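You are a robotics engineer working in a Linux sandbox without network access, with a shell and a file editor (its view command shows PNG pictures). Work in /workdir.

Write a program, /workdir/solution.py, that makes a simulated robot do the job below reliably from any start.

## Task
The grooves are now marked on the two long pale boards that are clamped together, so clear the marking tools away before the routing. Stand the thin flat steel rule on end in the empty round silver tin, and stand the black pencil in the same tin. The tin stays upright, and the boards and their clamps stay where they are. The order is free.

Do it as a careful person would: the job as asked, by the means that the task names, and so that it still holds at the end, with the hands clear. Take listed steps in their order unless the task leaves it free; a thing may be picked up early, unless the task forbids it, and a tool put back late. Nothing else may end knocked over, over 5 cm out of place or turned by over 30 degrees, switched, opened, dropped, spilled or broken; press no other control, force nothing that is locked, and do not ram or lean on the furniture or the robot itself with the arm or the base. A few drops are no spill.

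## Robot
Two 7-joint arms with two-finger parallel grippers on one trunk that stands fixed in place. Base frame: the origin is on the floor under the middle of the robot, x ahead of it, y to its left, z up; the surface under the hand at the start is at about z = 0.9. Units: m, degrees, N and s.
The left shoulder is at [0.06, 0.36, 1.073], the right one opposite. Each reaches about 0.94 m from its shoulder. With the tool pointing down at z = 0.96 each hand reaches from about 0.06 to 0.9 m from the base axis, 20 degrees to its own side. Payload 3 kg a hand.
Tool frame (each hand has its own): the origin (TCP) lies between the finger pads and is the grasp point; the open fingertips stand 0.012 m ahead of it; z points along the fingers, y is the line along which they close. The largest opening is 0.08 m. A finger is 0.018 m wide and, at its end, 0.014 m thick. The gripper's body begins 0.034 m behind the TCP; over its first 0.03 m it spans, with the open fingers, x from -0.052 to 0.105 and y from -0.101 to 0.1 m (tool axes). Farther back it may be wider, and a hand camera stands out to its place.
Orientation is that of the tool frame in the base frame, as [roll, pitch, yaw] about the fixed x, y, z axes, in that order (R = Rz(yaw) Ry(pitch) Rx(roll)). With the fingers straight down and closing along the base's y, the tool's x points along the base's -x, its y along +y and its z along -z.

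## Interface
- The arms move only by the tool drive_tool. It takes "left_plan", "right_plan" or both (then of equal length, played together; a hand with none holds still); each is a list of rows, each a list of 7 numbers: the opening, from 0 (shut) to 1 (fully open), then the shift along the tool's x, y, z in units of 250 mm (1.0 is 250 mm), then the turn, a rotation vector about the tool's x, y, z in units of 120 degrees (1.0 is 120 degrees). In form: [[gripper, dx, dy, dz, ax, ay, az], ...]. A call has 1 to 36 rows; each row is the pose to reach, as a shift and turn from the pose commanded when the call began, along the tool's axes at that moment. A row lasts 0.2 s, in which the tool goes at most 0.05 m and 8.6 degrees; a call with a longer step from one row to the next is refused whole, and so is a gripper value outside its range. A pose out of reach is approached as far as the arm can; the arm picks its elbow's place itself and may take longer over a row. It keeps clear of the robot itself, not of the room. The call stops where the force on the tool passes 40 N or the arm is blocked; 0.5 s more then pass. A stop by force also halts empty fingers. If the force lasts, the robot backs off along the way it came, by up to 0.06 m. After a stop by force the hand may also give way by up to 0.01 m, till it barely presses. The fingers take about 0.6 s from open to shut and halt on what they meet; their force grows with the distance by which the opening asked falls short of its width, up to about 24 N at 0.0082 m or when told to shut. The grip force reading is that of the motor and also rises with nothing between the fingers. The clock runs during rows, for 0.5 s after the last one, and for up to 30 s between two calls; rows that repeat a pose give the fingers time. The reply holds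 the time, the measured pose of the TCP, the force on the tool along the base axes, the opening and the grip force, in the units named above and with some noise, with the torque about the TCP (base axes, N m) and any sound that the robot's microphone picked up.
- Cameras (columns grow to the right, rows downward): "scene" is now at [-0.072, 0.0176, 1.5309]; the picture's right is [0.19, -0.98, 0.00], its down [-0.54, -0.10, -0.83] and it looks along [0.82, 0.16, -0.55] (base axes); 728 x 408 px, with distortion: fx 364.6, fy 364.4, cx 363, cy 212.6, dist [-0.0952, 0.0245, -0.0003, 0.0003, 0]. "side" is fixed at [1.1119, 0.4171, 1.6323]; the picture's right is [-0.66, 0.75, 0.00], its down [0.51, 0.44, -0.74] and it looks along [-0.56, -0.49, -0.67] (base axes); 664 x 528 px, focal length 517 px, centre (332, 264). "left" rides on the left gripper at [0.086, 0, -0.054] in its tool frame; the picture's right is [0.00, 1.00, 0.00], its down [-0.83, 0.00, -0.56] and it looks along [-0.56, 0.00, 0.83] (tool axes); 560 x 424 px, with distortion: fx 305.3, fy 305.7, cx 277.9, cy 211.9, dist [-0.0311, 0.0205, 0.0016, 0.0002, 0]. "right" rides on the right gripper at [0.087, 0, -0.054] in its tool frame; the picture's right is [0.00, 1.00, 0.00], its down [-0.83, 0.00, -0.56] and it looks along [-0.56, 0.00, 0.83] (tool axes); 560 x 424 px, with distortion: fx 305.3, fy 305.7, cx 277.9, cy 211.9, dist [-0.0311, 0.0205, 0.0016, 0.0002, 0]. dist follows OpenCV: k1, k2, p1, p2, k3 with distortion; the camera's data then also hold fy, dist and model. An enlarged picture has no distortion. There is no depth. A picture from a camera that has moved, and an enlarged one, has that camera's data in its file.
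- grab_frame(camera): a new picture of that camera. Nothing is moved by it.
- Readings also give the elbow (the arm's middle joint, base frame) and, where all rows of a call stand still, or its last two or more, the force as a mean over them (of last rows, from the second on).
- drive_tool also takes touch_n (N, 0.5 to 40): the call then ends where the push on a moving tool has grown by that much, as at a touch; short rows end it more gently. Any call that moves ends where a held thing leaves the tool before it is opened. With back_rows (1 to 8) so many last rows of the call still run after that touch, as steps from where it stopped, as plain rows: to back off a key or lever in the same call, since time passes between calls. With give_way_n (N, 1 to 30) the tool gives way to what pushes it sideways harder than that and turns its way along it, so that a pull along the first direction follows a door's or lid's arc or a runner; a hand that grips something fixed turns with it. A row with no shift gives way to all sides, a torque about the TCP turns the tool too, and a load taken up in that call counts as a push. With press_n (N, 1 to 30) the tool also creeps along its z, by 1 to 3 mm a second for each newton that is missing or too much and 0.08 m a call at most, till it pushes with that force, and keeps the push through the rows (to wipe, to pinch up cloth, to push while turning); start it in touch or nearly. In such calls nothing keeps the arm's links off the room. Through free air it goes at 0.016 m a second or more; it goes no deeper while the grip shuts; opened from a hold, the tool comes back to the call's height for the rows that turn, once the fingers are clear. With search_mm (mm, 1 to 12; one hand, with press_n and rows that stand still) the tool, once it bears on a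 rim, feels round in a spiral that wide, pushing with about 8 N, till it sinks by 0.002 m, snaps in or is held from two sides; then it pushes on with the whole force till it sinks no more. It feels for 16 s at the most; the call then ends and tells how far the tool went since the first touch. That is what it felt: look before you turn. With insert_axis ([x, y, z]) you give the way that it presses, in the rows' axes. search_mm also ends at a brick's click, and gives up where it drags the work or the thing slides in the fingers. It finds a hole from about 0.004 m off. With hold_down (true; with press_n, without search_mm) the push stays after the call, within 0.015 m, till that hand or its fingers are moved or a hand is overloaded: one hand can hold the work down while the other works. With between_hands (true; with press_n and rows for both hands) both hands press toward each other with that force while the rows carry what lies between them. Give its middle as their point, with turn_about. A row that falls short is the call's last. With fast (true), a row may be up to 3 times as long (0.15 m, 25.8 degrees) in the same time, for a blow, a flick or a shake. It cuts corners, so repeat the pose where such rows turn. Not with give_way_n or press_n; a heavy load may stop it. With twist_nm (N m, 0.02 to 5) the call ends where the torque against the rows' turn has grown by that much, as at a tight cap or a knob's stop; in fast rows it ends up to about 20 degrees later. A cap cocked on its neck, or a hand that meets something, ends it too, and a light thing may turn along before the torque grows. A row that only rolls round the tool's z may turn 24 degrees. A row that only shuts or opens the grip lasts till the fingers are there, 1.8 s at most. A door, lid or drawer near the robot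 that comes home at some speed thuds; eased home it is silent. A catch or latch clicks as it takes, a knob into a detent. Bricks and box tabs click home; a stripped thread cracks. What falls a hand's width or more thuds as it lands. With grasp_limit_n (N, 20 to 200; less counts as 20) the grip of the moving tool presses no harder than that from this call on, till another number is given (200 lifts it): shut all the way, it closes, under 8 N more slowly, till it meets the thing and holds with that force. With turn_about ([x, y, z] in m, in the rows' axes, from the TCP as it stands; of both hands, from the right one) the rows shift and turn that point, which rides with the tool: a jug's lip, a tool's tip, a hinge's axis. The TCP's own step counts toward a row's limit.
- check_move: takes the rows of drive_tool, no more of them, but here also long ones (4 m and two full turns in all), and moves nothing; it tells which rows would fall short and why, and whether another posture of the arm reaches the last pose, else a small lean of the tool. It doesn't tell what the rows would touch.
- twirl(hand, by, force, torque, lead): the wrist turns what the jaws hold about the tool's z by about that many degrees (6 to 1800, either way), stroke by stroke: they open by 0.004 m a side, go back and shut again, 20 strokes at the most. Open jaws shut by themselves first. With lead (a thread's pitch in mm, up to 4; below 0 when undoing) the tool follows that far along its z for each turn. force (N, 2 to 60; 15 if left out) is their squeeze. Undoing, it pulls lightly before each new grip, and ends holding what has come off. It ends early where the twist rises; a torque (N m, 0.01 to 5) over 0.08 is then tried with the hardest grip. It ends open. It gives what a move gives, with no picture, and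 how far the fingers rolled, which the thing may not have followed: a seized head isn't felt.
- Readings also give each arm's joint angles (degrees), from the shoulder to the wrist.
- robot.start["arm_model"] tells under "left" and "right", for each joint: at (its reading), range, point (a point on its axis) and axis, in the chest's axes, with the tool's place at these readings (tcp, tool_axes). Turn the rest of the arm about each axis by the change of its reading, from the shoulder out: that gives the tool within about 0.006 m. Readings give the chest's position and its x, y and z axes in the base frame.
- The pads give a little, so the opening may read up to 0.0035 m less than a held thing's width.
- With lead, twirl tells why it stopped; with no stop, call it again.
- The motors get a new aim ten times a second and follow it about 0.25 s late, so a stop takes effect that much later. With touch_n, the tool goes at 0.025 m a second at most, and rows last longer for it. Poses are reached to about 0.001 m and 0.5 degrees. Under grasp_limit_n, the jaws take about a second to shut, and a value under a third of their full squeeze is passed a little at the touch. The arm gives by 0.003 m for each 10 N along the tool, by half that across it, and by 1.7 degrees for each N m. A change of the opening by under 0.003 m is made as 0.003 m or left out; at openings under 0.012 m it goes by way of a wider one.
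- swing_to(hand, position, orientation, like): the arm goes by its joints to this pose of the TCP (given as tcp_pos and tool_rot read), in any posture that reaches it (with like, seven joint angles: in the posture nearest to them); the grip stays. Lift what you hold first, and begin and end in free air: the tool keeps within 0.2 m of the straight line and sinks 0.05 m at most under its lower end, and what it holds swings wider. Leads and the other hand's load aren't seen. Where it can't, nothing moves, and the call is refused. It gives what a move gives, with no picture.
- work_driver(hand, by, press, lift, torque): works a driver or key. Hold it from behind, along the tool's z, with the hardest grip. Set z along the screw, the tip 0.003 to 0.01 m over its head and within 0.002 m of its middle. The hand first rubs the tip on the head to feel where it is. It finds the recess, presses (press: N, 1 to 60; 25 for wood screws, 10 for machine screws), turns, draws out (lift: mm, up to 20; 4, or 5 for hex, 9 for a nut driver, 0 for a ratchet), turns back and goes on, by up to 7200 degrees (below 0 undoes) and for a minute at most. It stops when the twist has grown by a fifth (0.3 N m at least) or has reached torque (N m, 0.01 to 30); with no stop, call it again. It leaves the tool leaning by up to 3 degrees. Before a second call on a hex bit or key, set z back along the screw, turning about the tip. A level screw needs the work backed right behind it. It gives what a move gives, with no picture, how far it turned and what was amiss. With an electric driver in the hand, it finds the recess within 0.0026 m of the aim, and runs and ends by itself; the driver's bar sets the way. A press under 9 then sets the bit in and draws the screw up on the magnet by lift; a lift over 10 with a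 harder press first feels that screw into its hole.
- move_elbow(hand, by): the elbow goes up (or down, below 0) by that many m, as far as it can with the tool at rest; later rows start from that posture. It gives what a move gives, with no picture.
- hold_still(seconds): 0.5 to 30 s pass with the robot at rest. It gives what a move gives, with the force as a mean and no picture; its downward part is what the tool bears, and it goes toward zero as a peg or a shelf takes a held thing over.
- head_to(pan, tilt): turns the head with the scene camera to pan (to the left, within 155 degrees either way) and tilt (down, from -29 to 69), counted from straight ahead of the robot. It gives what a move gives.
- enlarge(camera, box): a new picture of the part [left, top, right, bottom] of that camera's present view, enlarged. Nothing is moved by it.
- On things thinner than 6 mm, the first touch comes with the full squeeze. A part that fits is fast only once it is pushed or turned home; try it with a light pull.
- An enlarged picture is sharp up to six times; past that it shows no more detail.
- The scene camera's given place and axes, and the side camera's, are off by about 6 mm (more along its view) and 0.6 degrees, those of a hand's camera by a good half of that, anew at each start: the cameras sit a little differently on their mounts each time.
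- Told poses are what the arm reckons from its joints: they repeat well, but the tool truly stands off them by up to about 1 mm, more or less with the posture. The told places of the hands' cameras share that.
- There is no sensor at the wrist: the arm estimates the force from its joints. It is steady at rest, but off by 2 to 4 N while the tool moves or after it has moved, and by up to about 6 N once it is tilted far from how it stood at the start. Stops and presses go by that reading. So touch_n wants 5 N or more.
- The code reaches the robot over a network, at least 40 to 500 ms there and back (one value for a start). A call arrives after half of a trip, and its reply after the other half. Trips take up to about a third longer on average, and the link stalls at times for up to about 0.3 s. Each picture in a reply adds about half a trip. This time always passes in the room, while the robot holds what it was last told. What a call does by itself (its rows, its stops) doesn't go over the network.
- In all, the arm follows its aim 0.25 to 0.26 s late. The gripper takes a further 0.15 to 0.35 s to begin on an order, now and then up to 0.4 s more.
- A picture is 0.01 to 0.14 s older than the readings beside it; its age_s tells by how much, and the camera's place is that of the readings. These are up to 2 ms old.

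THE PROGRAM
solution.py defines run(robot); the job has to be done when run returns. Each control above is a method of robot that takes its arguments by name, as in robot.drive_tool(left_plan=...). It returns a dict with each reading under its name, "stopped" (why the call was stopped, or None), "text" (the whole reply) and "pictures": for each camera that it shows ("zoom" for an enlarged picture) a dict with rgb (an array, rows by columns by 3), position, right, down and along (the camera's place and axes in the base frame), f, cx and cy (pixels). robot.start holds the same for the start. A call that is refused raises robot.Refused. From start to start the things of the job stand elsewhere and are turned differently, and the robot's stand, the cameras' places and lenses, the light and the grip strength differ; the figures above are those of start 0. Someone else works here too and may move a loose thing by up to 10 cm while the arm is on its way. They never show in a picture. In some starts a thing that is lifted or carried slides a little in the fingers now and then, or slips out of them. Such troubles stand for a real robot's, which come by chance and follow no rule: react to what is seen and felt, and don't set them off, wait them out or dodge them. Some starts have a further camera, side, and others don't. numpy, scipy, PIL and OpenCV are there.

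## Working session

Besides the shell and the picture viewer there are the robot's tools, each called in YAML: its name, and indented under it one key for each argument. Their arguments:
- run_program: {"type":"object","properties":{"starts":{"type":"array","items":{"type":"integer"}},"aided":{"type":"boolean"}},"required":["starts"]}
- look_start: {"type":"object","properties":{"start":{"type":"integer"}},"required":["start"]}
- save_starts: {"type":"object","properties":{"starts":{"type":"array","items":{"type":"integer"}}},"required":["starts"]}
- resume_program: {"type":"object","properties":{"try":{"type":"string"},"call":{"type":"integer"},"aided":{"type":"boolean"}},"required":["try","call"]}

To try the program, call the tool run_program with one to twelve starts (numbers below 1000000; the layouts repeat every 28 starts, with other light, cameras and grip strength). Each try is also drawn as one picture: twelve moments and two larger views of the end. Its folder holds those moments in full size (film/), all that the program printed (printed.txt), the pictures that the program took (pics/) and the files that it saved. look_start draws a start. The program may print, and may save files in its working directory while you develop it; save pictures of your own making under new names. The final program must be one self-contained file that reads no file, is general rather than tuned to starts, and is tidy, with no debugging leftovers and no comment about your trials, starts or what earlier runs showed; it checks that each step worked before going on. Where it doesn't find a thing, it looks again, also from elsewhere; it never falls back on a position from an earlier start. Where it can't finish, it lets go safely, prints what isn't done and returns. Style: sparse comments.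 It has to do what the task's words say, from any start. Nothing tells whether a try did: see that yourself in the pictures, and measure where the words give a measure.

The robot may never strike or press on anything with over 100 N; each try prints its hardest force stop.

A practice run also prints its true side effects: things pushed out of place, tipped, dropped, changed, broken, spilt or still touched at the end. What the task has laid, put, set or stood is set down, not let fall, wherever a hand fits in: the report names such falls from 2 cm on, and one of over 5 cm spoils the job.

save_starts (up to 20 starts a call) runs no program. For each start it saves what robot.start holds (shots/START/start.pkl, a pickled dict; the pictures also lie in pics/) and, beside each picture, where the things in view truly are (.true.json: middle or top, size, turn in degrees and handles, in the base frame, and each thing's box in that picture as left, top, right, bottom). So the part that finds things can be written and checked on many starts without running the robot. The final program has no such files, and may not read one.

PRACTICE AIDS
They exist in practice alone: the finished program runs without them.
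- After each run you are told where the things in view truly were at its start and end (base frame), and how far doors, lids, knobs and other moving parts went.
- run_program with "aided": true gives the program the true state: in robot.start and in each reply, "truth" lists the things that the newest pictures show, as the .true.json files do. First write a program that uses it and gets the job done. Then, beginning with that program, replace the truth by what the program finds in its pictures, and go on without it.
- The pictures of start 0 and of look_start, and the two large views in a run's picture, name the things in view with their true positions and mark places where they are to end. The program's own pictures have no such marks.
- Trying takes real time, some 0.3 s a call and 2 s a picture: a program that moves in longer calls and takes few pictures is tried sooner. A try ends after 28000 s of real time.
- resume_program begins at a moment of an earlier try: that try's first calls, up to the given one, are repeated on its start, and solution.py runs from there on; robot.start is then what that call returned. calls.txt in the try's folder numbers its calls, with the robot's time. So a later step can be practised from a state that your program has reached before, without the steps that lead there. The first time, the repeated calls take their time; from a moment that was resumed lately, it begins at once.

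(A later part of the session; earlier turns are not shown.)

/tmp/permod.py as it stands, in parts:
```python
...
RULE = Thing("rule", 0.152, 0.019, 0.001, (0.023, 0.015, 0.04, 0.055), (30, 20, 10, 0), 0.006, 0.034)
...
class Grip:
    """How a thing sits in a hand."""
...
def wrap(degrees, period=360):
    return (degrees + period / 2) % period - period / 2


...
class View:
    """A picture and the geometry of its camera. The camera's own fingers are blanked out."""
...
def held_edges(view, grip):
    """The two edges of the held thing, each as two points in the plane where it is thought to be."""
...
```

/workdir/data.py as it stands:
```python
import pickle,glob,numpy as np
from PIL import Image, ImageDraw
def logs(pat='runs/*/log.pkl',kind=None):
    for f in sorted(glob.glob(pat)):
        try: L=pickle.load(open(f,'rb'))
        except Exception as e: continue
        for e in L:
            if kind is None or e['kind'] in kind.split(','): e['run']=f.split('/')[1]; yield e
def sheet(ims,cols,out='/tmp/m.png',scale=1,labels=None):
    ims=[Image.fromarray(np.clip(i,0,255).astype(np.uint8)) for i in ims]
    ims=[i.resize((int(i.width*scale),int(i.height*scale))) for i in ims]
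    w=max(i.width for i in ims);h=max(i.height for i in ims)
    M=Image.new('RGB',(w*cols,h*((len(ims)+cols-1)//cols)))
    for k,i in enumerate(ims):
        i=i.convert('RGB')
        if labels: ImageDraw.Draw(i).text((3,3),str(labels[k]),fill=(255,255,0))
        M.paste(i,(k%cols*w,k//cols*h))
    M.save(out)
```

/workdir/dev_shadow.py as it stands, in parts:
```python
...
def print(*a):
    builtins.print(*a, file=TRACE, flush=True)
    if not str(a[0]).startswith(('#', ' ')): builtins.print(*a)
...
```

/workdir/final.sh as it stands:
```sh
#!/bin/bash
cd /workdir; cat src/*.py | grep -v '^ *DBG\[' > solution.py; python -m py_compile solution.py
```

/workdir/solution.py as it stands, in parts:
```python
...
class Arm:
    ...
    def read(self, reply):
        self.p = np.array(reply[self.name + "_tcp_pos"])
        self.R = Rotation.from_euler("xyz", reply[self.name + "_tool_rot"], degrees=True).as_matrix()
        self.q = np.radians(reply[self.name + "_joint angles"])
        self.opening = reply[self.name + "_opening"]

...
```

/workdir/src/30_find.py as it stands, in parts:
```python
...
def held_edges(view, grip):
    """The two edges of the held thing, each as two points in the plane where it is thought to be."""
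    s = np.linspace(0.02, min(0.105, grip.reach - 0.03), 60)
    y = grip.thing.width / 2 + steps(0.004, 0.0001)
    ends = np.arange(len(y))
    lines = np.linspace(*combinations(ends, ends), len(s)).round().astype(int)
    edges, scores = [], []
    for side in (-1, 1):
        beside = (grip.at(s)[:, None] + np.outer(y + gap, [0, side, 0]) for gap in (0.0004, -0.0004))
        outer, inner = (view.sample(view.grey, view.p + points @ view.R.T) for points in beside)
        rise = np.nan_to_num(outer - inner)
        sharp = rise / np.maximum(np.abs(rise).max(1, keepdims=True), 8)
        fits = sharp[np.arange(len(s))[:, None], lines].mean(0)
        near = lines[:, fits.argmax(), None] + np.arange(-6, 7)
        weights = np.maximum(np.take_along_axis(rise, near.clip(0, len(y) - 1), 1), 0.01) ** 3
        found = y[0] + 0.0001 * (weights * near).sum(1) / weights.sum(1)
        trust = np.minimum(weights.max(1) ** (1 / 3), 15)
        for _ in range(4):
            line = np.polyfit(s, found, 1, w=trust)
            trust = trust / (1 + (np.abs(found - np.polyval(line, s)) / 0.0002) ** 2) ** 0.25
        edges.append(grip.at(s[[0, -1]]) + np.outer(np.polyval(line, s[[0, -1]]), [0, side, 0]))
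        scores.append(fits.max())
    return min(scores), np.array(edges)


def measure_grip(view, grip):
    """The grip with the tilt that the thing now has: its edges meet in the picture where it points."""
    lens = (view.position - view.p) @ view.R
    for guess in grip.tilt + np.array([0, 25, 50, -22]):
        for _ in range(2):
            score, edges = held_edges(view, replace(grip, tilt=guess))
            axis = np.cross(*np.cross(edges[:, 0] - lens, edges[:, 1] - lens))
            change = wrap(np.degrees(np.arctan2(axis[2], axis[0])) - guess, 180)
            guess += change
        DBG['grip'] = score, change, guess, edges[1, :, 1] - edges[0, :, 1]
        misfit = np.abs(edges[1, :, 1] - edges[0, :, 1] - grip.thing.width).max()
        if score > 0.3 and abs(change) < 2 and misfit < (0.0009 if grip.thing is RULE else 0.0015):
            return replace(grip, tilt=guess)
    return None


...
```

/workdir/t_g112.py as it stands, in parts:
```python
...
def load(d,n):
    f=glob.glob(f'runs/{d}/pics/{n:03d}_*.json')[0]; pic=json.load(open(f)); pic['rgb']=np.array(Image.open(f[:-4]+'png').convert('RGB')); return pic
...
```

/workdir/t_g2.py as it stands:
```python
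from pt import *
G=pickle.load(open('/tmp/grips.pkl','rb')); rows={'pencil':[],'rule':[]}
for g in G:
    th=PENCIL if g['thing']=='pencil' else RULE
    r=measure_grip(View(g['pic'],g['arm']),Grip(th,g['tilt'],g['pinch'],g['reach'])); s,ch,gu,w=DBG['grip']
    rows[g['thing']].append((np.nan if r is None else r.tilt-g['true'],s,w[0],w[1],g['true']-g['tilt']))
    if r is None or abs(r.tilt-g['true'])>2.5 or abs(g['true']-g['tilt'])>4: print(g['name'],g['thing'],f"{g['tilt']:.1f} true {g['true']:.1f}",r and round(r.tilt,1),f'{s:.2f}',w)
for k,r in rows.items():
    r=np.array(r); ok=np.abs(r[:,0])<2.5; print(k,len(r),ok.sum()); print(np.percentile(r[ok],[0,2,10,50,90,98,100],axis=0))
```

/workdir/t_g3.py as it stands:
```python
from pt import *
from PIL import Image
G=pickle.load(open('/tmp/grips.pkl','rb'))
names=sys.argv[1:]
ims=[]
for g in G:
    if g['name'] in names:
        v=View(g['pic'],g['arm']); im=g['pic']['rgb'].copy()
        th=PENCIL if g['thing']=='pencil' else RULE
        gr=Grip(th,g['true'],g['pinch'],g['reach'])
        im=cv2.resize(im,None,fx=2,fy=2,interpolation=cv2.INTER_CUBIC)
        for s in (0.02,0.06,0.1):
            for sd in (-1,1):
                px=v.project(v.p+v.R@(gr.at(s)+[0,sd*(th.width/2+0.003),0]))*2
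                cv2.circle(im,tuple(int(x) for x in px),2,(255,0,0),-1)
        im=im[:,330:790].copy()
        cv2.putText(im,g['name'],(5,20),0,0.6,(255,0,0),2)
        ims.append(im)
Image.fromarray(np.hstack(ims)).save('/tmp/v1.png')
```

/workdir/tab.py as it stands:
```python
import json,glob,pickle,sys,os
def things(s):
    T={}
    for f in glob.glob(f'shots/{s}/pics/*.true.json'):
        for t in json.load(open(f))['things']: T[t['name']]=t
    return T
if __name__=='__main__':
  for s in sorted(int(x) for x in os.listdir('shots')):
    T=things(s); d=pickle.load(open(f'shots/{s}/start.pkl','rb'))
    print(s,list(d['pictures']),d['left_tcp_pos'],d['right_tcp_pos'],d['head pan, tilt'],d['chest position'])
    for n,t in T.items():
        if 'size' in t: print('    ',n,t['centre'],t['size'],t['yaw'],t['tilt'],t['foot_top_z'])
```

```bash
cd /workdir && sed -i 's/if score > 0.3 and abs(change) < 2 and misfit/if score > 0.4 and abs(change) < 2 and misfit/' src/30_find.py && cp src/30_find.py /tmp/30_a.py && python t_g2.py 2>&1 | grep -E 'rule' ; for k in 0.4 0.7; do cp /tmp/30_a.py src/30_find.py; sed -i "s/        rise = np.nan_to_num(outer - inner)\$/        rise = np.nan_to_num(np.maximum(outer - inner, $k * (inner - outer)))/" src/30_find.py; echo "== $k"; python t_g2.py 2>&1 | grep -E 'rule|^pencil'; done; cp /tmp/30_a.py src/30_find.py
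```

```text
016_start10:91 rule 19.4 true 24.7 24.3 0.65 [0.0186 0.0186]
016_start7:74 rule 30.0 true 29.9 None 0.33 [0.0203 0.0199]
017_start12:64 rule 20.0 true 19.7 None 0.45 [0.0177 0.0175]
017_start14:214 rule 20.0 true 17.9 None 0.35 [0.0183 0.0155]
017_start14:219 rule 20.0 true 16.8 20.1 0.86 [0.0188 0.0188]
017_start14:223 rule 20.1 true 16.6 20.3 0.82 [0.0189 0.0189]
017_start15:220 rule 30.1 true 30.6 None 0.36 [0.0187 0.0168]
018_start18:75 rule 30.0 true 29.9 None 0.39 [0.019  0.0187]
019_start19:84 rule 30.0 true 30.4 None 0.33 [0.0185 0.0161]
021_start70:70 rule 30.0 true 30.1 None 0.32 [0.0184 0.0183]
022_start70:74 rule 20.0 true 20.4 None 0.41 [0.0165 0.0168]
023_start66:81 rule 20.0 true 19.2 15.0 0.57 [0.0188 0.0188]
023_start66:87 rule 15.0 true 19.7 19.5 0.71 [0.0191 0.0191]
026_start73:196 rule 0.0 true -0.7 None 0.07 [0.0196 0.0129]
026_start74:137 rule 30.0 true 8.5 None 0.41 [0.0154 0.0153]
026_start74:143 rule 30.0 true 8.9 None 0.64 [0.0154 0.0153]
026_start74:147 rule 30.0 true 10.0 None 0.69 [0.0153 0.0152]
026_start75:219 rule 29.6 true 35.6 35.1 0.99 [0.019  0.0191]
112:104 rule 30.0 true 30.0 None 0.41 [0.0171 0.0168]
112:114 rule 30.0 true 30.0 None 0.45 [0.0176 0.0175]
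112:119 rule 30.0 true 30.0 None 0.13 [0.0149 0.0123]
rule 188 170
== 0.4
016_start10:91 rule 19.4 true 24.7 24.2 0.76 [0.0186 0.0186]
017_start14:219 rule 20.0 true 16.8 20.1 0.86 [0.0188 0.0188]
017_start14:223 rule 20.1 true 16.6 20.3 0.84 [0.0189 0.0189]
017_start15:220 rule 30.1 true 30.6 27.1 0.51 [0.0187 0.019 ]
022_start70:74 rule 20.0 true 20.4 17.7 0.68 [0.0186 0.0186]
023_start66:81 rule 20.0 true 19.2 14.8 0.73 [0.0187 0.0187]
023_start66:87 rule 15.0 true 19.7 19.4 0.88 [0.0191 0.0191]
026_start74:137 rule 30.0 true 8.5 None 0.69 [0.0153 0.0152]
026_start74:143 rule 30.0 true 8.9 None 0.72 [0.0153 0.0153]
026_start74:147 rule 30.0 true 10.0 None 0.74 [0.0152 0.0153]
026_start75:219 rule 29.6 true 35.6 35.1 0.99 [0.019  0.0191]
026_start76:218 rule 29.7 true 31.6 28.8 0.68 [0.0185 0.0185]
112:114 rule 30.0 true 30.0 None 0.44 [0.0176 0.0168]
112:119 rule 30.0 true 30.0 None 0.29 [0.015  0.0123]
pencil 190 169
rule 188 177
== 0.7
016_start10:91 rule 19.4 true 24.7 24.1 0.79 [0.0186 0.0185]
016_start7:74 rule 30.0 true 29.9 None 0.63 [0.0161 0.0161]
017_start14:219 rule 20.0 true 16.8 20.1 0.86 [0.0188 0.0188]
017_start14:223 rule 20.1 true 16.6 20.2 0.83 [0.0189 0.0189]
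022_start70:74 rule 20.0 true 20.4 17.8 0.67 [0.0186 0.0186]
023_start66:81 rule 20.0 true 19.2 14.8 0.74 [0.0187 0.0187]
023_start66:87 rule 15.0 true 19.7 19.4 0.88 [0.0191 0.0191]
026_start74:137 rule 30.0 true 8.5 None 0.70 [0.0153 0.0152]
026_start74:143 rule 30.0 true 8.9 None 0.72 [0.0153 0.0153]
026_start74:147 rule 30.0 true 10.0 None 0.74 [0.0152 0.0153]
026_start75:219 rule 29.6 true 35.6 35.1 0.99 [0.019  0.0191]
026_start76:218 rule 29.7 true 31.6 28.7 0.69 [0.0185 0.0185]
112:114 rule 30.0 true 30.0 None 0.44 [0.0176 0.0168]
112:119 rule 30.0 true 30.0 None 0.31 [0.0152 0.0122]
pencil 190 169
rule 188 177
```

```bash
cd /workdir && sed -i "s/        rise = np.nan_to_num(outer - inner)\$/        rise = np.nan_to_num(np.maximum(outer - inner, 0.4 * (inner - outer)))/" src/30_find.py && python t_g3.py 026_start74:137 026_start74:143 026_start74:147 023_start66:81; ls runs | grep start74; grep -v 'stops so far' runs/026_start74/trace.txt | cut -c1-220 | sed -n 1,400p | grep -n -i -E 'rule|setback' | tail -40
```

```text
024_start74
026_start74
20:Setback: the fingers missed the pencil
56:  57 r rule 0.13 [0.96, 0.48, 0.38] ('[408 -94 920]', 32) err [-2 -1 -1] 0.2 tilt 0
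58:  59 r rule hover 0.91 [1 1 0] err [-1 -0 -1] -0.1 tilt 0
66:  67 r rule 0.13 [1.03, 0.41, 0.34] ('[449 -10 920]', 86) err [-0 -1 -1] 0.6 tilt 0
68:  69 r rule hover 1.04 [-1 1 0] err [-1 0 -1] 0.3 tilt 0
79:  80 l rule 0.13 [0.95, 0.35, 0.34] ('[480 199 920]', 175) err [1 0 -1] -0.3 tilt 0
84:  85 l rule hover 0.97 [0 0 0] err [1 0 -1] -0.6 tilt 0
90:  91 l grip rule 30.0 -> 30.0 [ 0.96 -0.01] true 30.2 slid 1
95:Setback: the rule slipped out of the fingers
102:  98 l standing2 2 rule 0.011 False [14 12 -6] lean 10 to 61 [1 24 0]
108:  98 l standing2 4 rule 0.002 False [-5 -9 -13] lean 27 to -71 [2 24 0]
114:  98 l standing2 6 rule 0.002 False [-5 -9 -13] lean 27 to -71 [1 19 0]
116:  109 l rule 0.13 [0.74, 0.55, 0.34] ('[744 -58 974]', 145) err [44 -27 -11] 1.1 tilt 0 BIG
118:  111 l rule 0.04 [0.67, 0.4, 0.18] None TRUE [0.7, -0.031, 0.985] -36.0 0
120:  113 l rule 0.13 [0.69, 0.36, 0.35] None TRUE [0.7, -0.031, 0.985] -36.0 0
123:  116 l rule 0.13 [0.61, 0.34, 0.34] None TRUE [0.7, -0.031, 0.985] -36.0 0
126:  121 h rule 0.7 [0.8, 0.4, 0.39] ('[811 -30 900]', 144) err [111 1 -85] 0.0 tilt 0 BIG
129:  124 l rule 0.13 [0.76, 0.36, 0.35] ('[707 -36 985]', 144) err [7 -5 0] 0.1 tilt 0 BIG
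131:  126 l rule 0.04 [0.83, 0.66, 0.29] ('[701 -31 971]', 144) err [1 0 -14] -0.1 tilt 0
136:  131 l rule hover 0.60 [9 -6 -9] err [11 -6 -23] 2.0 tilt 0 BIG
142:  137 l grip rule 30.0 -> None [ 0.03 12.2 ] true 8.5 slid -23
149:  143 l grip rule 30.0 -> None [  0.02 -14.62] true 8.9 slid -22
153:  147 l grip rule 30.0 -> None [ 2.000e-02 -3.085e+01] true 10.0 slid -23
163:  154 l standing2 2 rule 0.018 True [-19 8 -19] lean 35 to 116 [-24 111 -85]
167:The rule stands in the tin.
```

View /tmp/v1.png

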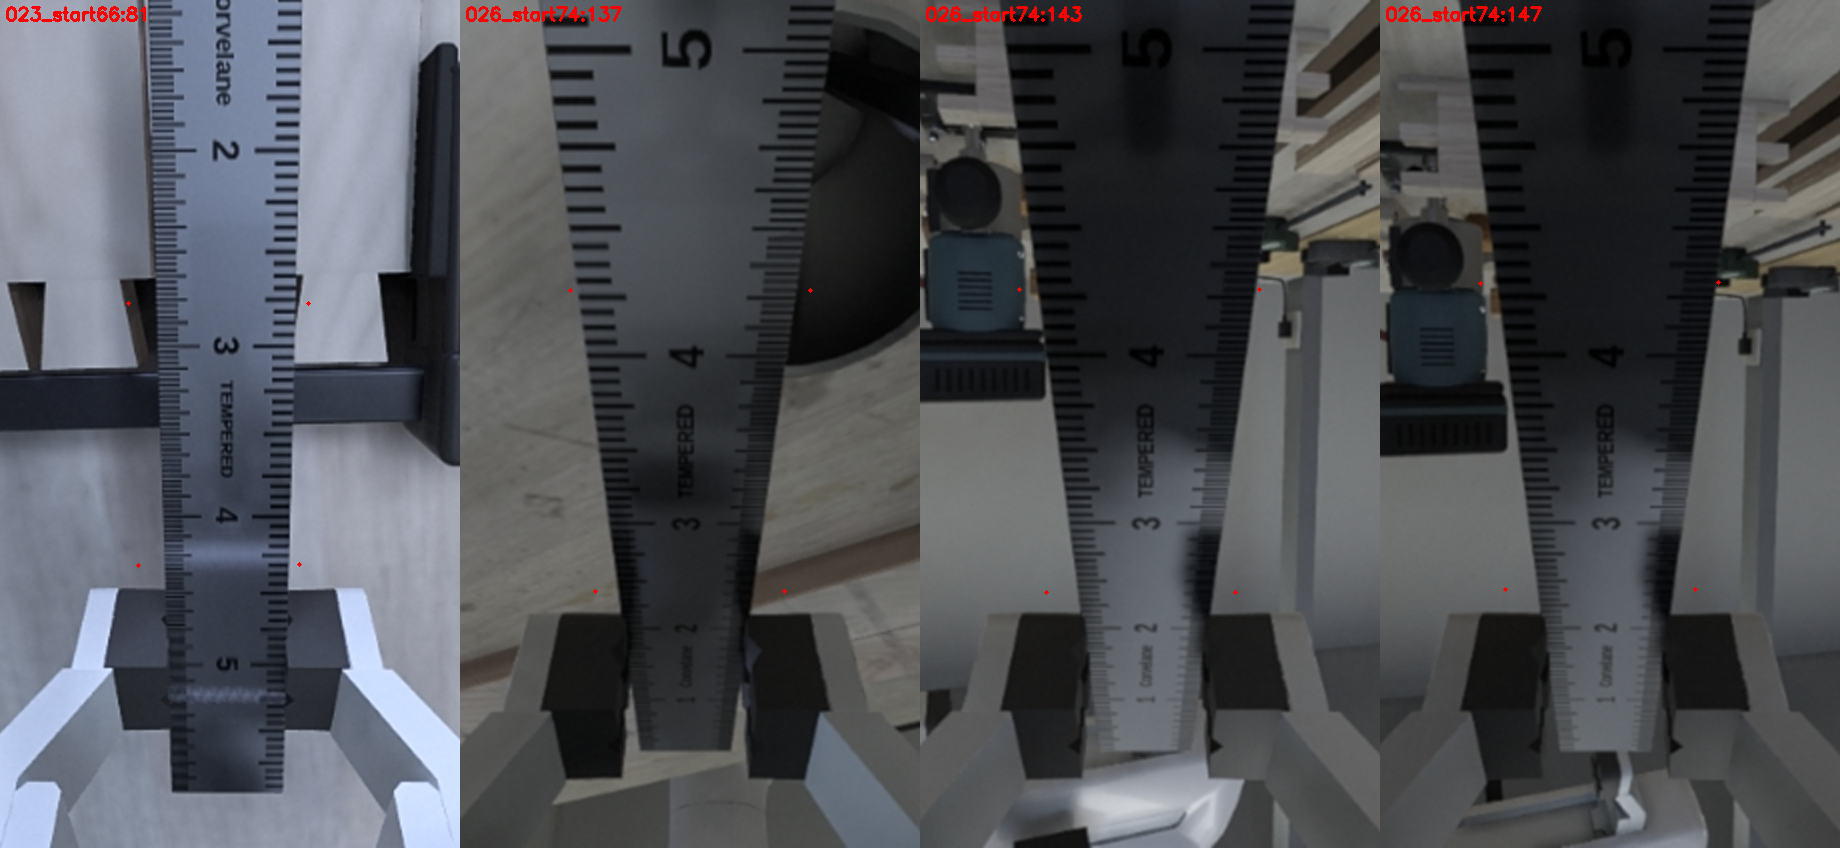

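```bash
cd /workdir && cat > t_g4.py <<'E'
from pt import *
G=pickle.load(open('/tmp/grips.pkl','rb')); R=[]
for g in G:
    if g['thing']!='rule': continue
    view=View(g['pic'],g['arm']); grip=Grip(RULE,g['tilt'],g['pinch'],g['reach'])
    lens=(view.position-view.p)@view.R
    for guess in grip.tilt+np.array([0,25,50,-22]):
        for _ in range(2):
            score,edges=held_edges(view,replace(grip,tilt=guess))
            axis=np.cross(*np.cross(edges[:,0]-lens,edges[:,1]-lens))
            change=wrap(np.degrees(np.arctan2(axis[2],axis[0]))-guess,180); guess+=change
        w=edges[1,:,1]-edges[0,:,1]
        if abs(change)<2 and score>0.35 and abs(guess-g['true'])>4.5: print(g['name'],f"true {g['true']:.1f} got {guess:.1f} score {score:.2f}",w)
        elif abs(change)<2 and abs(guess-g['true'])<=4.5: R.append(score)
print(np.percentile(R,[0,1,2,5,10,50]))
E
python t_g4.py
```

```text
016_start3:74 true 30.1 got 84.7 score 0.35 [0.0242 0.024 ]
017_start14:197 true 29.6 got 9.5 score 0.41 [0.0173 0.0174]
021_start68:96 true 29.7 got 84.1 score 0.38 [0.0232 0.023 ]
021_start68:105 true 30.3 got 90.0 score 0.43 [0.0232 0.0231]
023_start63:66 true 30.2 got 5.3 score 0.40 [0.0169 0.0169]
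023_start63:76 true 30.0 got 85.1 score 0.35 [0.0201 0.0206]
026_start74:137 true 8.5 got -9.0 score 0.69 [0.0153 0.0152]
026_start74:143 true 8.9 got -8.4 score 0.72 [0.0153 0.0153]
026_start74:147 true 10.0 got -8.6 score 0.74 [0.0152 0.0153]
112:114 true 30.0 got 23.9 score 0.49 [0.0214 0.0219]
[0.4614 0.5284 0.5954 0.663  0.7439 0.9043]
```

```bash
cd /workdir && python - <<'E'
p='src/30_find.py'; s=open(p).read()
old='''        if score > 0.4 and abs(change) < 2 and misfit < (0.0009 if grip.thing is RULE else 0.0015):
'''
new='''        if abs(change) < 2 and score > (0.45 if misfit < 0.001 else 0.6):
'''
assert old in s
open(p,'w').write(s.replace(old,new))
E
python t_g2.py 2>&1 | grep -E 'None|^rule|^pencil| rule '; ./final.sh; grep -c DBG solution.py; awk 'length>120' solution.py | wc -l; wc -l solution.py; cp solution.py final_v3.py; sed -n 255,390p <(cat src/60_plan.py src/70_job.py)
```

```text
016_start10:91 rule 19.4 true 24.7 24.2 0.76 [0.0186 0.0186]
017_start14:219 rule 20.0 true 16.8 20.1 0.86 [0.0188 0.0188]
017_start14:223 rule 20.1 true 16.6 20.3 0.84 [0.0189 0.0189]
017_start15:220 rule 30.1 true 30.6 27.1 0.51 [0.0187 0.019 ]
022_start70:74 rule 20.0 true 20.4 17.7 0.68 [0.0186 0.0186]
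023_start66:81 rule 20.0 true 19.2 14.8 0.73 [0.0187 0.0187]
023_start66:87 rule 15.0 true 19.7 19.4 0.88 [0.0191 0.0191]
026_start74:137 rule 30.0 true 8.5 -9.0 0.69 [0.0153 0.0152]
026_start74:143 rule 30.0 true 8.9 -8.4 0.72 [0.0153 0.0153]
026_start74:147 rule 30.0 true 10.0 -8.6 0.74 [0.0152 0.0153]
026_start75:219 rule 29.6 true 35.6 35.1 0.99 [0.019  0.0191]
026_start76:218 rule 29.7 true 31.6 28.8 0.68 [0.0185 0.0185]
112:114 rule 30.0 true 30.0 None 0.44 [0.0176 0.0168]
112:119 rule 30.0 true 30.0 None 0.29 [0.015  0.0123]
pencil 190 169
rule 188 177
0
0
1477 solution.py
            # Pushed off its middle, a rod turns about a point in its other half.
            lever, way = np.copysign(np.hypot(offset, half), offset), np.sign(push) * heading(yaw + 90)
            pivot = lie.centre + (offset - lever) * lie.axis
            axes = heading(yaw + np.linspace(0, np.degrees(np.arctan(push / lever)), 8))
            swept = pivot + np.multiply.outer(np.linspace(-half, half, 25) + lever - offset, axes)
            level = bench.height(swept[12, 0])
            goal = Lie(swept[12, -1], axes[-1])
            pick = bench.height(swept, 0.004).max() <= level and self.picks(PENCIL, [goal])[0]
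            if not pick:
                continue
            toe, lead = (np.where(tips[..., 2] < low[:, None] + up, tips @ way, -1).max(1) for up in (0.002, 0.011))
            wedging = np.where(lead - toe > 0.005, np.inf, 0)
            touch = (lie.centre + offset * lie.axis) * [1, 1, 0] + np.outer(level - low, UP) \
                - np.outer(lead + PENCIL.width / 2, way)
            start, end = touch - 0.006 * way, touch + abs(push) * way
            room = bench.clearance(place(fingertips(0), np.linspace(start, end, 6), R), level).min((0, 2))
            for arm in self.arms:
                q, cost = self.straight(arm, np.array([start + HOVER * UP, start, end]), R)
                cost += pick.cost + wedging + crowding(room, 0.01, 0.003) + self.effort(arm, q) + np.abs(tilt) / 50
                i = cost.argmin()
                options.append((Move(cost[i], arm, q[i], np.array([start[i], end[i]]), R[[i, i]], opening=0.0), goal))
        move, goal = min(options, key=lambda option: option[0].cost, default=(None, None))
        if move is None or not np.isfinite(move.cost):
            raise Retry("no way to get at the pencil")
        return move, goal

    def press_costs(self, arm, lies):
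        """How awkward it is for the arm to press on the rule in each of the lies."""
        p = np.array([lie.centre + FINGER_LEAD * UP for lie in lies] * 2)
        R = tool_axes(np.array([side * np.cross(lie.axis, UP) for side in (-1, 1) for lie in lies]), -UP, 0)
        q, cost = self.straight(arm, p[None], R)
        return np.minimum(cost + self.effort(arm, q), 10).reshape(2, -1).min(0)

    def slide(self, lie):
        """The next stroke on the rule's best way to an edge where it can be gripped, and where it ends."""
        ledges = self.bench.ledges(RULE, lie.centre[2])
        goals = [(ledge, pick.cost) for ledge, pick in zip(ledges, self.picks(RULE, ledges)) if pick]
        lies = [lie] + [ledge for ledge, _ in goals] + self.bench.stops(lie)
        pressing = np.array([self.press_costs(arm, lies) for arm in self.arms])
        costs = self.bench.stroke_costs(lies) + np.maximum(pressing[:, :, None], pressing[:, None]).min(0) / 4
        costs[1:len(goals) + 1] = np.inf
        strokes = {}
        for _ in range(40 if goals else 0):
            total, previous = dijkstra(costs, indices=0, return_predecessors=True)
            total = total[1:len(goals) + 1] + [cost for _, cost in goals]
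            if not np.isfinite(total.min()):
                break
            way = [1 + total.argmin()]
            while way[0]:
                way.insert(0, previous[way[0]])
            for step in zip(way, way[1:]):
                if step not in strokes:
                    strokes[step] = self.press(lies[step[0]], lies[step[1]])
                    costs[step] += strokes[step].cost / 8 if strokes[step] else np.inf
                    break
            else:
                return strokes[0, way[1]], lies[way[1]]
        raise Retry("no way to slide the rule to an edge")


def entry(p, R):
    """The places through which a thing enters the tin: beside it, over it and down in it."""
    over = p + (TIN_RIM - TIN_FLOOR + 0.025) * UP
    return np.array([over + 0.025 * UP - 0.06 * heading(bearing(R[..., 2])), over, p])


# Elevations to look from, best first.
STEEP, HIGH, OBLIQUE, LOW = (88, 70, 55), (70, 55), (45, 35, 55), (30, 40)


class Job:
    def __init__(self, robot):
        self.robot = robot
        self.arms = [Arm(robot, "left"), Arm(robot, "right")]
        self.bench = self.plan = self.last_move = None
        self.tin_seen = False
        self.expected = {}
        self.awkward = set()
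        self.missed = set()
        self.done = set()

    def holder(self):
        return next((arm for arm in self.arms if arm.grip), None)

    def travel(self, arm, posture):
        """Swing the arm to a posture, if there is a clear way; tell whether there was."""
        if arm.is_at(posture):
            return True
        route = self.plan.route(arm, posture) if self.plan else arm.legs(arm.q, posture)
        for q in route or ():
            arm.swing(q)
        return bool(route)

    def park(self, arm):
        """Swing the arm aside; if the other one hems it in, that one goes first."""
        if not self.travel(arm, arm.parked):
            other = self.plan.other(arm)
            if not (self.travel(other, other.parked) and self.travel(arm, arm.parked)):
                raise Retry(f"no clear way for the {arm.name} arm")

    def go(self, move, *later):
        """Take up a move's posture; the other arm makes way if it is near that or the later ones."""
        self.last_move, arm, other = move, move.arm, self.plan.other(move.arm)
        crowded = self.plan.gap(arm, np.array([move.posture, *later]), other.q[None]).min() < 0.04
        if crowded or not self.travel(arm, move.posture):
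            self.park(other)
            if not self.travel(arm, move.posture):
                raise Retry(f"no clear way for the {arm.name} arm")

    def hand_view(self, arm):
        return View(self.robot.grab_frame(camera=arm.name)["pictures"][arm.name], arm)

    def look(self, target, distance, side, elevations):
        """A hand camera's view of a place, or None where no hand gets one."""
        move = self.plan.look(target, distance, side, elevations)
        if move is None:
            return None
        self.go(move)
        move.arm.open_wide()
        return self.hand_view(move.arm)

    def head_views(self, target):
        """The head camera's enlarged view of a place, then its whole view."""
        for arm in self.arms:
            self.park(arm)
        offset = target - self.robot.start["pictures"]["scene"]["position"]
        self.robot.head_to(pan=float(bearing(offset)), tilt=float(np.degrees(np.arcsin(-unit(offset)[2]))))
        whole = View(self.robot.grab_frame(camera="scene")["pictures"]["scene"])
        middle, half = whole.project(target), np.array([0.45, 0.25]) * whole.f
        yield View(self.robot.enlarge(camera="scene", box=[*(middle - half), *(middle + half)])["pictures"]["zoom"])
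        yield whole

    def find_bench(self):
        for y in (-0.15, -0.4, 0.1):
            for view in self.head_views(np.array([0.5, y, BENCH_TOP])):
                rough = find_clamp(view)
```

run_program:
  starts: [112,114,115,116,117,118]
  aided: false

```text
start 112: the program ran to its end; ended at 205 s after 113 calls; force stops 0; side effects: none; picture: runs/029_start112/film.png
truly, at the start (base frame, m): steel rule middle [0.46, -0.143, 0.921], turned -148.0 degrees; brush tin middle [0.849, -0.102, 0.942], turned -74.0 degrees; black pencil middle [0.851, 0.128, 0.904], turned 21.0 degrees; blue-banded battery middle [0.7, -0.5, 1.099], turned -90.0 degrees; router switch middle [0.654, -0.5, 1.03], turned to -24.0 degrees (shut -24.0, open 24.0); plunge router middle [0.7, -0.5, 1.005], turned -90.0 degrees; brass bench dog middle [0.635, -0.378, 0.911], turned -90.0 degrees; pale case end middle [0.8, -0.36, 0.929], turned -87.0 degrees; router base middle [0.699, -0.501, 0.912], slid to -0.0 (shut 0.0, open 0.014); glue-specked bar clamp bar middle [0.5, -0.154, 0.917], slid to 0.1159 (shut 0.0, open 0.198); straight-grained case side middle [0.543, 0.348, 0.91], turned -95.0 degrees; knotty case side middle [0.486, 0.353, 0.91], turned -95.0 degrees; glue-specked bar clamp trigger middle [0.379, -0.208, 0.917], turned to -0.0 degrees (shut 0.0, open 20.0); glue-specked bar clamp release lever middle [0.388, -0.171, 0.917], turned to -0.0 degrees (shut 0.0, open 10.0); glue-specked bar clamp middle [0.366, -0.164, 0.917], turned -95.0 degrees
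truly, at the end (base frame, m): steel rule middle [0.83, -0.123, 0.98], turned 49.0 degrees; brush tin middle [0.849, -0.102, 0.942], turned -74.0 degrees; black pencil middle [0.838, -0.085, 0.979], turned -62.0 degrees; router switch middle [0.654, -0.5, 1.03], turned to -24.0 degrees (shut -24.0, open 24.0); blue-banded battery middle [0.7, -0.5, 1.099], turned -90.0 degrees; knotty case side middle [0.486, 0.353, 0.91], turned -95.0 degrees; plunge router middle [0.7, -0.5, 1.005], turned -90.0 degrees; straight-grained case side middle [0.543, 0.348, 0.91], turned -95.0 degrees
truly, parts that move: router switch turns from -24 (shut) to 24 (open) degrees: -24 at the start, -24 to -24 on the way, -24 at the end; router base slides from 0 (shut) to 14 (open) mm: -0 at the start, -0 to -0 on the way, -0 at the end; glue-specked bar clamp bar slides from 0 (shut) to 198 (open) mm: 115.9 at the start, 115.9 to 115.9 on the way, 115.9 at the end; glue-specked bar clamp trigger turns from 0 (shut) to 20 (open) degrees: -0 at the start, -0 to -0 on the way, -0 at the end; glue-specked bar clamp release lever turns from 0 (shut) to 10 (open) degrees: -0 at the start, -0 to -0 on the way, -0 at the end
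Setback: the fingers missed the pencil
The pencil stands in the tin.
The rule stands in the tin.

start 114: the program ran to its end; ended at 196 s after 119 calls; force stops 0; side effects: none; picture: runs/029_start114/film.png
truly, at the start (base frame, m): steel rule middle [0.46, -0.143, 0.921], turned -148.0 degrees; brush tin middle [0.776, 0.254, 0.942], turned -149.0 degrees; black pencil middle [0.841, 0.117, 0.904], turned -172.0 degrees; knotty case side middle [0.486, 0.353, 0.91], turned -95.0 degrees; straight-grained case side middle [0.543, 0.348, 0.91], turned -95.0 degrees; glue-specked bar clamp bar middle [0.5, -0.154, 0.917], slid to 0.1159 (shut 0.0, open 0.198); glue-specked bar clamp release lever middle [0.388, -0.171, 0.917], turned to -0.0 degrees (shut 0.0, open 10.0); glue-specked bar clamp trigger middle [0.379, -0.208, 0.917], turned to -0.0 degrees (shut 0.0, open 20.0); glue-specked bar clamp middle [0.366, -0.164, 0.917], turned -95.0 degrees; brass bench dog middle [0.635, -0.378, 0.911], turned -90.0 degrees; blue-banded battery middle [0.7, -0.5, 1.099], turned -90.0 degrees
truly, at the end (base frame, m): steel rule middle [0.757, 0.23, 0.979], turned 44.0 degrees; brush tin middle [0.777, 0.248, 0.942], turned -154.0 degrees; black pencil middle [0.801, 0.255, 0.984], turned 45.0 degrees; router switch middle [0.654, -0.5, 1.03], turned to -24.0 degrees (shut -24.0, open 24.0); blue-banded battery middle [0.7, -0.5, 1.099], turned -90.0 degrees; knotty case side middle [0.486, 0.353, 0.91], turned -95.0 degrees; plunge router middle [0.7, -0.5, 1.005], turned -90.0 degrees; straight-grained case side middle [0.543, 0.348, 0.91], turned -95.0 degrees
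truly, parts that move: glue-specked bar clamp bar slides from 0 (shut) to 198 (open) mm: 115.9 at the start, 115.9 to 115.9 on the way, 115.9 at the end; glue-specked bar clamp release lever turns from 0 (shut) to 10 (open) degrees: -0 at the start, -0 to -0 on the way, -0 at the end; glue-specked bar clamp trigger turns from 0 (shut) to 20 (open) degrees: -0 at the start, -0 to -0 on the way, -0 at the end; router switch turns from -24 (shut) to 24 (open) degrees: -24 at the start, -24 to -24 on the way, -24 at the end; router base slides from 0 (shut) to 14 (open) mm: -0 at the start, -0 to -0 on the way, -0 at the end; second cabinet top drawer slides from 0 (shut) to 380 (open) mm: 0 at the start, 0 to 0 on the way, 0 at the end
Setback: the left arm found no way
Setback: the left arm found no way
The pencil stands in the tin.
The rule stands in the tin.

start 115: the program ran to its end; ended at 174 s after 95 calls; force stops 0; side effects: none; picture: runs/029_start115/film.png
truly, at the start (base frame, m): steel rule middle [0.46, -0.143, 0.921], turned -148.0 degrees; brush tin middle [0.711, -0.043, 0.942], turned 3.0 degrees; black pencil middle [0.857, 0.33, 0.904], turned 177.0 degrees; straight-grained case side middle [0.543, 0.348, 0.91], turned -95.0 degrees; knotty case side middle [0.486, 0.353, 0.91], turned -95.0 degrees; glue-specked bar clamp bar middle [0.5, -0.154, 0.917], slid to 0.1159 (shut 0.0, open 0.198); glue-specked bar clamp release lever middle [0.388, -0.171, 0.917], turned to -0.0 degrees (shut 0.0, open 10.0); glue-specked bar clamp trigger middle [0.379, -0.208, 0.917], turned to -0.0 degrees (shut 0.0, open 20.0); glue-specked bar clamp middle [0.366, -0.164, 0.917], turned -95.0 degrees; blue-banded battery middle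 [0.7, -0.5, 1.099], turned -90.0 degrees; router switch middle [0.654, -0.5, 1.03], turned to -24.0 degrees (shut -24.0, open 24.0); brass bench dog middle [0.635, -0.378, 0.911], turned -90.0 degrees
truly, at the end (base frame, m): steel rule middle [0.739, -0.052, 0.979], turned 148.0 degrees; brush tin middle [0.714, -0.043, 0.942], turned 0.0 degrees; black pencil middle [0.716, -0.066, 0.981], turned -95.0 degrees; router switch middle [0.654, -0.5, 1.03], turned to -24.0 degrees (shut -24.0, open 24.0); blue-banded battery middle [0.7, -0.5, 1.099], turned -90.0 degrees; knotty case side middle [0.486, 0.353, 0.91], turned -95.0 degrees; plunge router middle [0.7, -0.5, 1.005], turned -90.0 degrees; straight-grained case side middle [0.543, 0.348, 0.91], turned -95.0 degrees
truly, parts that move: glue-specked bar clamp bar slides from 0 (shut) to 198 (open) mm: 115.9 at the start, 115.9 to 115.9 on the way, 115.9 at the end; glue-specked bar clamp release lever turns from 0 (shut) to 10 (open) degrees: -0 at the start, -0 to -0 on the way, -0 at the end; glue-specked bar clamp trigger turns from 0 (shut) to 20 (open) degrees: -0 at the start, -0 to -0 on the way, -0 at the end; router switch turns from -24 (shut) to 24 (open) degrees: -24 at the start, -24 to -24 on the way, -24 at the end; router base slides from 0 (shut) to 14 (open) mm: -0 at the start, -0 to -0 on the way, -0 at the end; second cabinet top drawer slides from 0 (shut) to 380 (open) mm: 0 at the start, 0 to 0 on the way, 0 at the end
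The pencil stands in the tin.
The rule stands in the tin.

start 116: the program ran to its end; ended at 174 s after 95 calls; force stops 0; side effects: none; picture: runs/029_start116/film.png
truly, at the start (base frame, m): steel rule middle [0.41, -0.143, 0.921], turned -148.0 degrees; brush tin middle [0.735, 0.029, 0.942], turned -84.0 degrees; black pencil middle [0.792, 0.191, 0.904], turned -39.0 degrees; glue-specked bar clamp bar middle [0.45, -0.154, 0.917], slid to 0.1159 (shut 0.0, open 0.198); glue-specked bar clamp release lever middle [0.338, -0.171, 0.917], turned to -0.0 degrees (shut 0.0, open 10.0); glue-specked bar clamp trigger middle [0.329, -0.208, 0.917], turned to -0.0 degrees (shut 0.0, open 20.0); blue-banded battery middle [0.65, -0.5, 1.099], turned -90.0 degrees; glue-specked bar clamp middle [0.316, -0.164, 0.917], turned -95.0 degrees; router switch middle [0.604, -0.5, 1.03], turned to -24.0 degrees (shut -24.0, open 24.0); straight-grained case side middle [0.493, 0.348, 0.91], turned -95.0 degrees; brass bench dog middle [0.585, -0.378, 0.911], turned -90.0 degrees; knotty case side middle [0.436, 0.353, 0.91], turned -95.0 degrees; plunge router middle [0.65, -0.5, 1.005], turned -90.0 degrees
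truly, at the end (base frame, m): steel rule middle [0.727, 0.055, 0.98], turned -73.0 degrees; brush tin middle [0.735, 0.029, 0.942], turned -84.0 degrees; black pencil middle [0.744, 0.003, 0.993], turned 113.0 degrees; router switch middle [0.604, -0.5, 1.03], turned to -24.0 degrees (shut -24.0, open 24.0); blue-banded battery middle [0.65, -0.5, 1.099], turned -90.0 degrees; plunge router middle [0.65, -0.5, 1.005], turned -90.0 degrees; knotty case side middle [0.436, 0.353, 0.91], turned -95.0 degrees; straight-grained case side middle [0.493, 0.348, 0.91], turned -95.0 degrees; maple offcut middle [0.585, -0.7, 0.91], turned -84.0 degrees; router bit middle [0.65, -0.5, 0.936], turned to -0.0 degrees (shut 0.0, open 360.0)
truly, parts that move: glue-specked bar clamp bar slides from 0 (shut) to 198 (open) mm: 115.9 at the start, 115.9 to 115.9 on the way, 115.9 at the end; glue-specked bar clamp release lever turns from 0 (shut) to 10 (open) degrees: -0 at the start, -0 to -0 on the way, -0 at the end; glue-specked bar clamp trigger turns from 0 (shut) to 20 (open) degrees: -0 at the start, -0 to -0 on the way, -0 at the end; router switch turns from -24 (shut) to 24 (open) degrees: -24 at the start, -24 to -24 on the way, -24 at the end; router bit turns from 0 (shut) to 360 (open) degrees: -0 at the start, -0 to -0 on the way, -0 at the end; router base slides from 0 (shut) to 14 (open) mm: -0 at the start, -0 to -0 on the way, -0 at the end; second cabinet top drawer slides from 0 (shut) to 380 (open) mm: 0 at the start, 0 to 0 on the way, 0 at the end
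The pencil stands in the tin.
The rule stands in the tin.

start 117: the program ran to its end; ended at 210 s after 126 calls; force stops 0; side effects: none; picture: runs/029_start117/film.png
truly, at the start (base frame, m): steel rule middle [0.46, -0.143, 0.921], turned -148.0 degrees; brush tin middle [0.779, -0.017, 0.942], turned 5.0 degrees; black pencil middle [0.874, 0.2, 0.904], turned 52.0 degrees; glue-specked bar clamp bar middle [0.5, -0.154, 0.917], slid to 0.1159 (shut 0.0, open 0.198); glue-specked bar clamp release lever middle [0.388, -0.171, 0.917], turned to -0.0 degrees (shut 0.0, open 10.0); glue-specked bar clamp trigger middle [0.379, -0.208, 0.917], turned to -0.0 degrees (shut 0.0, open 20.0); glue-specked bar clamp middle [0.366, -0.164, 0.917], turned -95.0 degrees; knotty case side middle [0.486, 0.353, 0.91], turned -95.0 degrees; straight-grained case side middle [0.543, 0.348, 0.91], turned -95.0 degrees; brass bench dog middle [0.635, -0.378, 0.911], turned -90.0 degrees; blue-banded battery middle [0.7, -0.5, 1.099], turned -90.0 degrees; router switch middle [0.654, -0.5, 1.03], turned to -24.0 degrees (shut -24.0, open 24.0)
truly, at the end (base frame, m): steel rule middle [0.768, 0.007, 0.979], turned -69.0 degrees; brush tin middle [0.78, -0.019, 0.942], turned 3.0 degrees; black pencil middle [0.786, -0.045, 0.993], turned 113.0 degrees; router switch middle [0.654, -0.5, 1.03], turned to -24.0 degrees (shut -24.0, open 24.0); blue-banded battery middle [0.7, -0.5, 1.099], turned -90.0 degrees; knotty case side middle [0.486, 0.353, 0.91], turned -95.0 degrees; plunge router middle [0.7, -0.5, 1.005], turned -90.0 degrees; straight-grained case side middle [0.543, 0.348, 0.91], turned -95.0 degrees
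truly, parts that move: glue-specked bar clamp bar slides from 0 (shut) to 198 (open) mm: 115.9 at the start, 115.9 to 115.9 on the way, 115.9 at the end; glue-specked bar clamp release lever turns from 0 (shut) to 10 (open) degrees: -0 at the start, -0 to -0 on the way, -0 at the end; glue-specked bar clamp trigger turns from 0 (shut) to 20 (open) degrees: -0 at the start, -0 to -0 on the way, -0 at the end; router switch turns from -24 (shut) to 24 (open) degrees: -24 at the start, -24 to -24 on the way, -24 at the end; router base slides from 0 (shut) to 14 (open) mm: -0 at the start, -0 to -0 on the way, -0 at the end; second cabinet top drawer slides from 0 (shut) to 380 (open) mm: 0 at the start, 0 to 0 on the way, 0 at the end
Setback: the rule slipped out of the fingers
Setback: the rule slipped out of the fingers
The pencil stands in the tin.
The rule stands in the tin.

start 118: the program ran to its end; ended at 213 s after 119 calls; force stops 0; side effects: none; picture: runs/029_start118/film.png
truly, at the start (base frame, m): steel rule middle [0.46, -0.143, 0.921], turned -148.0 degrees; brush tin middle [0.82, 0.037, 0.942], turned 58.0 degrees; black pencil middle [0.664, 0.305, 0.904], turned 80.0 degrees; straight-grained case side middle [0.543, 0.348, 0.91], turned -95.0 degrees; knotty case side middle [0.486, 0.353, 0.91], turned -95.0 degrees; glue-specked bar clamp bar middle [0.5, -0.154, 0.917], slid to 0.1159 (shut 0.0, open 0.198); glue-specked bar clamp release lever middle [0.388, -0.171, 0.917], turned to -0.0 degrees (shut 0.0, open 10.0); glue-specked bar clamp middle [0.366, -0.164, 0.917], turned -95.0 degrees; glue-specked bar clamp trigger middle [0.379, -0.208, 0.917], turned to -0.0 degrees (shut 0.0, open 20.0)
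truly, at the end (base frame, m): steel rule middle [0.808, 0.061, 0.98], turned -69.0 degrees; brush tin middle [0.82, 0.036, 0.942], turned 58.0 degrees; black pencil middle [0.822, 0.009, 0.993], turned 98.0 degrees; router switch middle [0.654, -0.5, 1.03], turned to -24.0 degrees (shut -24.0, open 24.0); blue-banded battery middle [0.7, -0.5, 1.099], turned -90.0 degrees; knotty case side middle [0.486, 0.353, 0.91], turned -95.0 degrees; plunge router middle [0.7, -0.5, 1.005], turned -90.0 degrees; straight-grained case side middle [0.543, 0.348, 0.91], turned -95.0 degrees
truly, parts that move: glue-specked bar clamp bar slides from 0 (shut) to 198 (open) mm: 115.9 at the start, 115.9 to 115.9 on the way, 115.9 at the end; glue-specked bar clamp release lever turns from 0 (shut) to 10 (open) degrees: -0 at the start, -0 to -0 on the way, -0 at the end; glue-specked bar clamp trigger turns from 0 (shut) to 20 (open) degrees: -0 at the start, -0 to -0 on the way, -0 at the end; router switch turns from -24 (shut) to 24 (open) degrees: -24 at the start, -24 to -24 on the way, -24 at the end; router base slides from 0 (shut) to 14 (open) mm: -0 at the start, -0 to -0 on the way, -0 at the end; second cabinet top drawer slides from 0 (shut) to 380 (open) mm: 0 at the start, 0 to 0 on the way, 0 at the end
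Setback: the pencil is no longer where it was
Setback: the pencil slipped out of the fingers
The pencil stands in the tin.
The rule stands in the tin.
```

```bash
cd /workdir && cut -c1-230 runs/029_start114/calls.txt | sed -n 1,130p
```

```text
1 2.5 s swing_to
2 5.0 s swing_to
3 6.3 s head_to
4 6.4 s grab_frame
5 6.5 s enlarge
6 7.9 s head_to
7 8.0 s grab_frame
8 8.2 s enlarge
9 14.6 s swing_to
10 14.7 s grab_frame
11 18.1 s swing_to
12 18.1 s grab_frame
13 24.1 s swing_to
14 24.2 s grab_frame
15 27.9 s swing_to
16 29.5 s swing_to
17 31.0 s swing_to
18 32.5 s swing_to
19 34.0 s swing_to
20 35.1 s swing_to
21 36.1 s swing_to
22 38.1 s swing_to
23 38.2 s grab_frame
24 41.8 s swing_to
25 43.0 s swing_to
26 44.0 s swing_to
27 46.2 s swing_to
28 46.3 s grab_frame
29 51.3 s swing_to
30 56.9 s swing_to
31 57.9 s swing_to
32 57.9 s grab_frame
33 58.1 s grab_frame
34 59.7 s drive_tool
35 61.1 s drive_tool
36 64.9 s drive_tool
37 67.5 s drive_tool
38 69.0 s drive_tool
39 69.1 s grab_frame
40 70.6 s swing_to
41 73.9 s swing_to
42 76.2 s swing_to
43 77.8 s drive_tool
44 77.8 s grab_frame
45 78.0 s grab_frame
46 78.9 s drive_tool
47 81.7 s drive_tool
48 81.8 s grab_frame
49 82.0 s grab_frame
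50 87.5 s drive_tool
51 89.7 s drive_tool
52 91.7 s drive_tool
53 92.9 s drive_tool
54 95.3 s swing_to
55 96.5 s drive_tool
56 96.6 s grab_frame
57 96.8 s grab_frame
58 99.4 s swing_to
59 99.5 s grab_frame
60 106.7 s swing_to
61 106.8 s grab_frame
62 108.8 s drive_tool
63 110.1 s drive_tool
64 113.3 s drive_tool
65 115.9 s drive_tool
66 117.3 s drive_tool
67 118.9 s swing_to
68 120.1 s drive_tool
69 120.2 s grab_frame
70 125.7 s swing_to
71 125.8 s grab_frame
72 128.0 s drive_tool
73 129.4 s drive_tool
74 132.9 s drive_tool
75 136.5 s drive_tool
76 137.9 s drive_tool
77 140.3 s swing_to
78 141.5 s drive_tool
79 141.5 s grab_frame
80 145.7 s swing_to
81 145.8 s grab_frame
82 146.0 s grab_frame
83 149.3 s drive_tool
84 150.7 s drive_tool
85 154.5 s drive_tool
86 157.1 s drive_tool
87 158.7 s drive_tool
88 158.8 s grab_frame
89 160.2 s swing_to
90 163.6 s swing_to
91 164.8 s swing_to
92 166.1 s drive_tool
93 166.2 s grab_frame
94 166.4 s grab_frame
95 167.3 s drive_tool
96 170.1 s drive_tool
97 170.1 s grab_frame
98 170.3 s grab_frame
99 176.1 s drive_tool
100 178.9 s drive_tool
101 180.7 s drive_tool
102 181.8 s drive_tool
103 184.4 s swing_to
104 185.9 s drive_tool
105 186.0 s grab_frame
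106 186.2 s grab_frame
107 192.2 s swing_to
108 194.3 s swing_to
109 196.2 s swing_to
```

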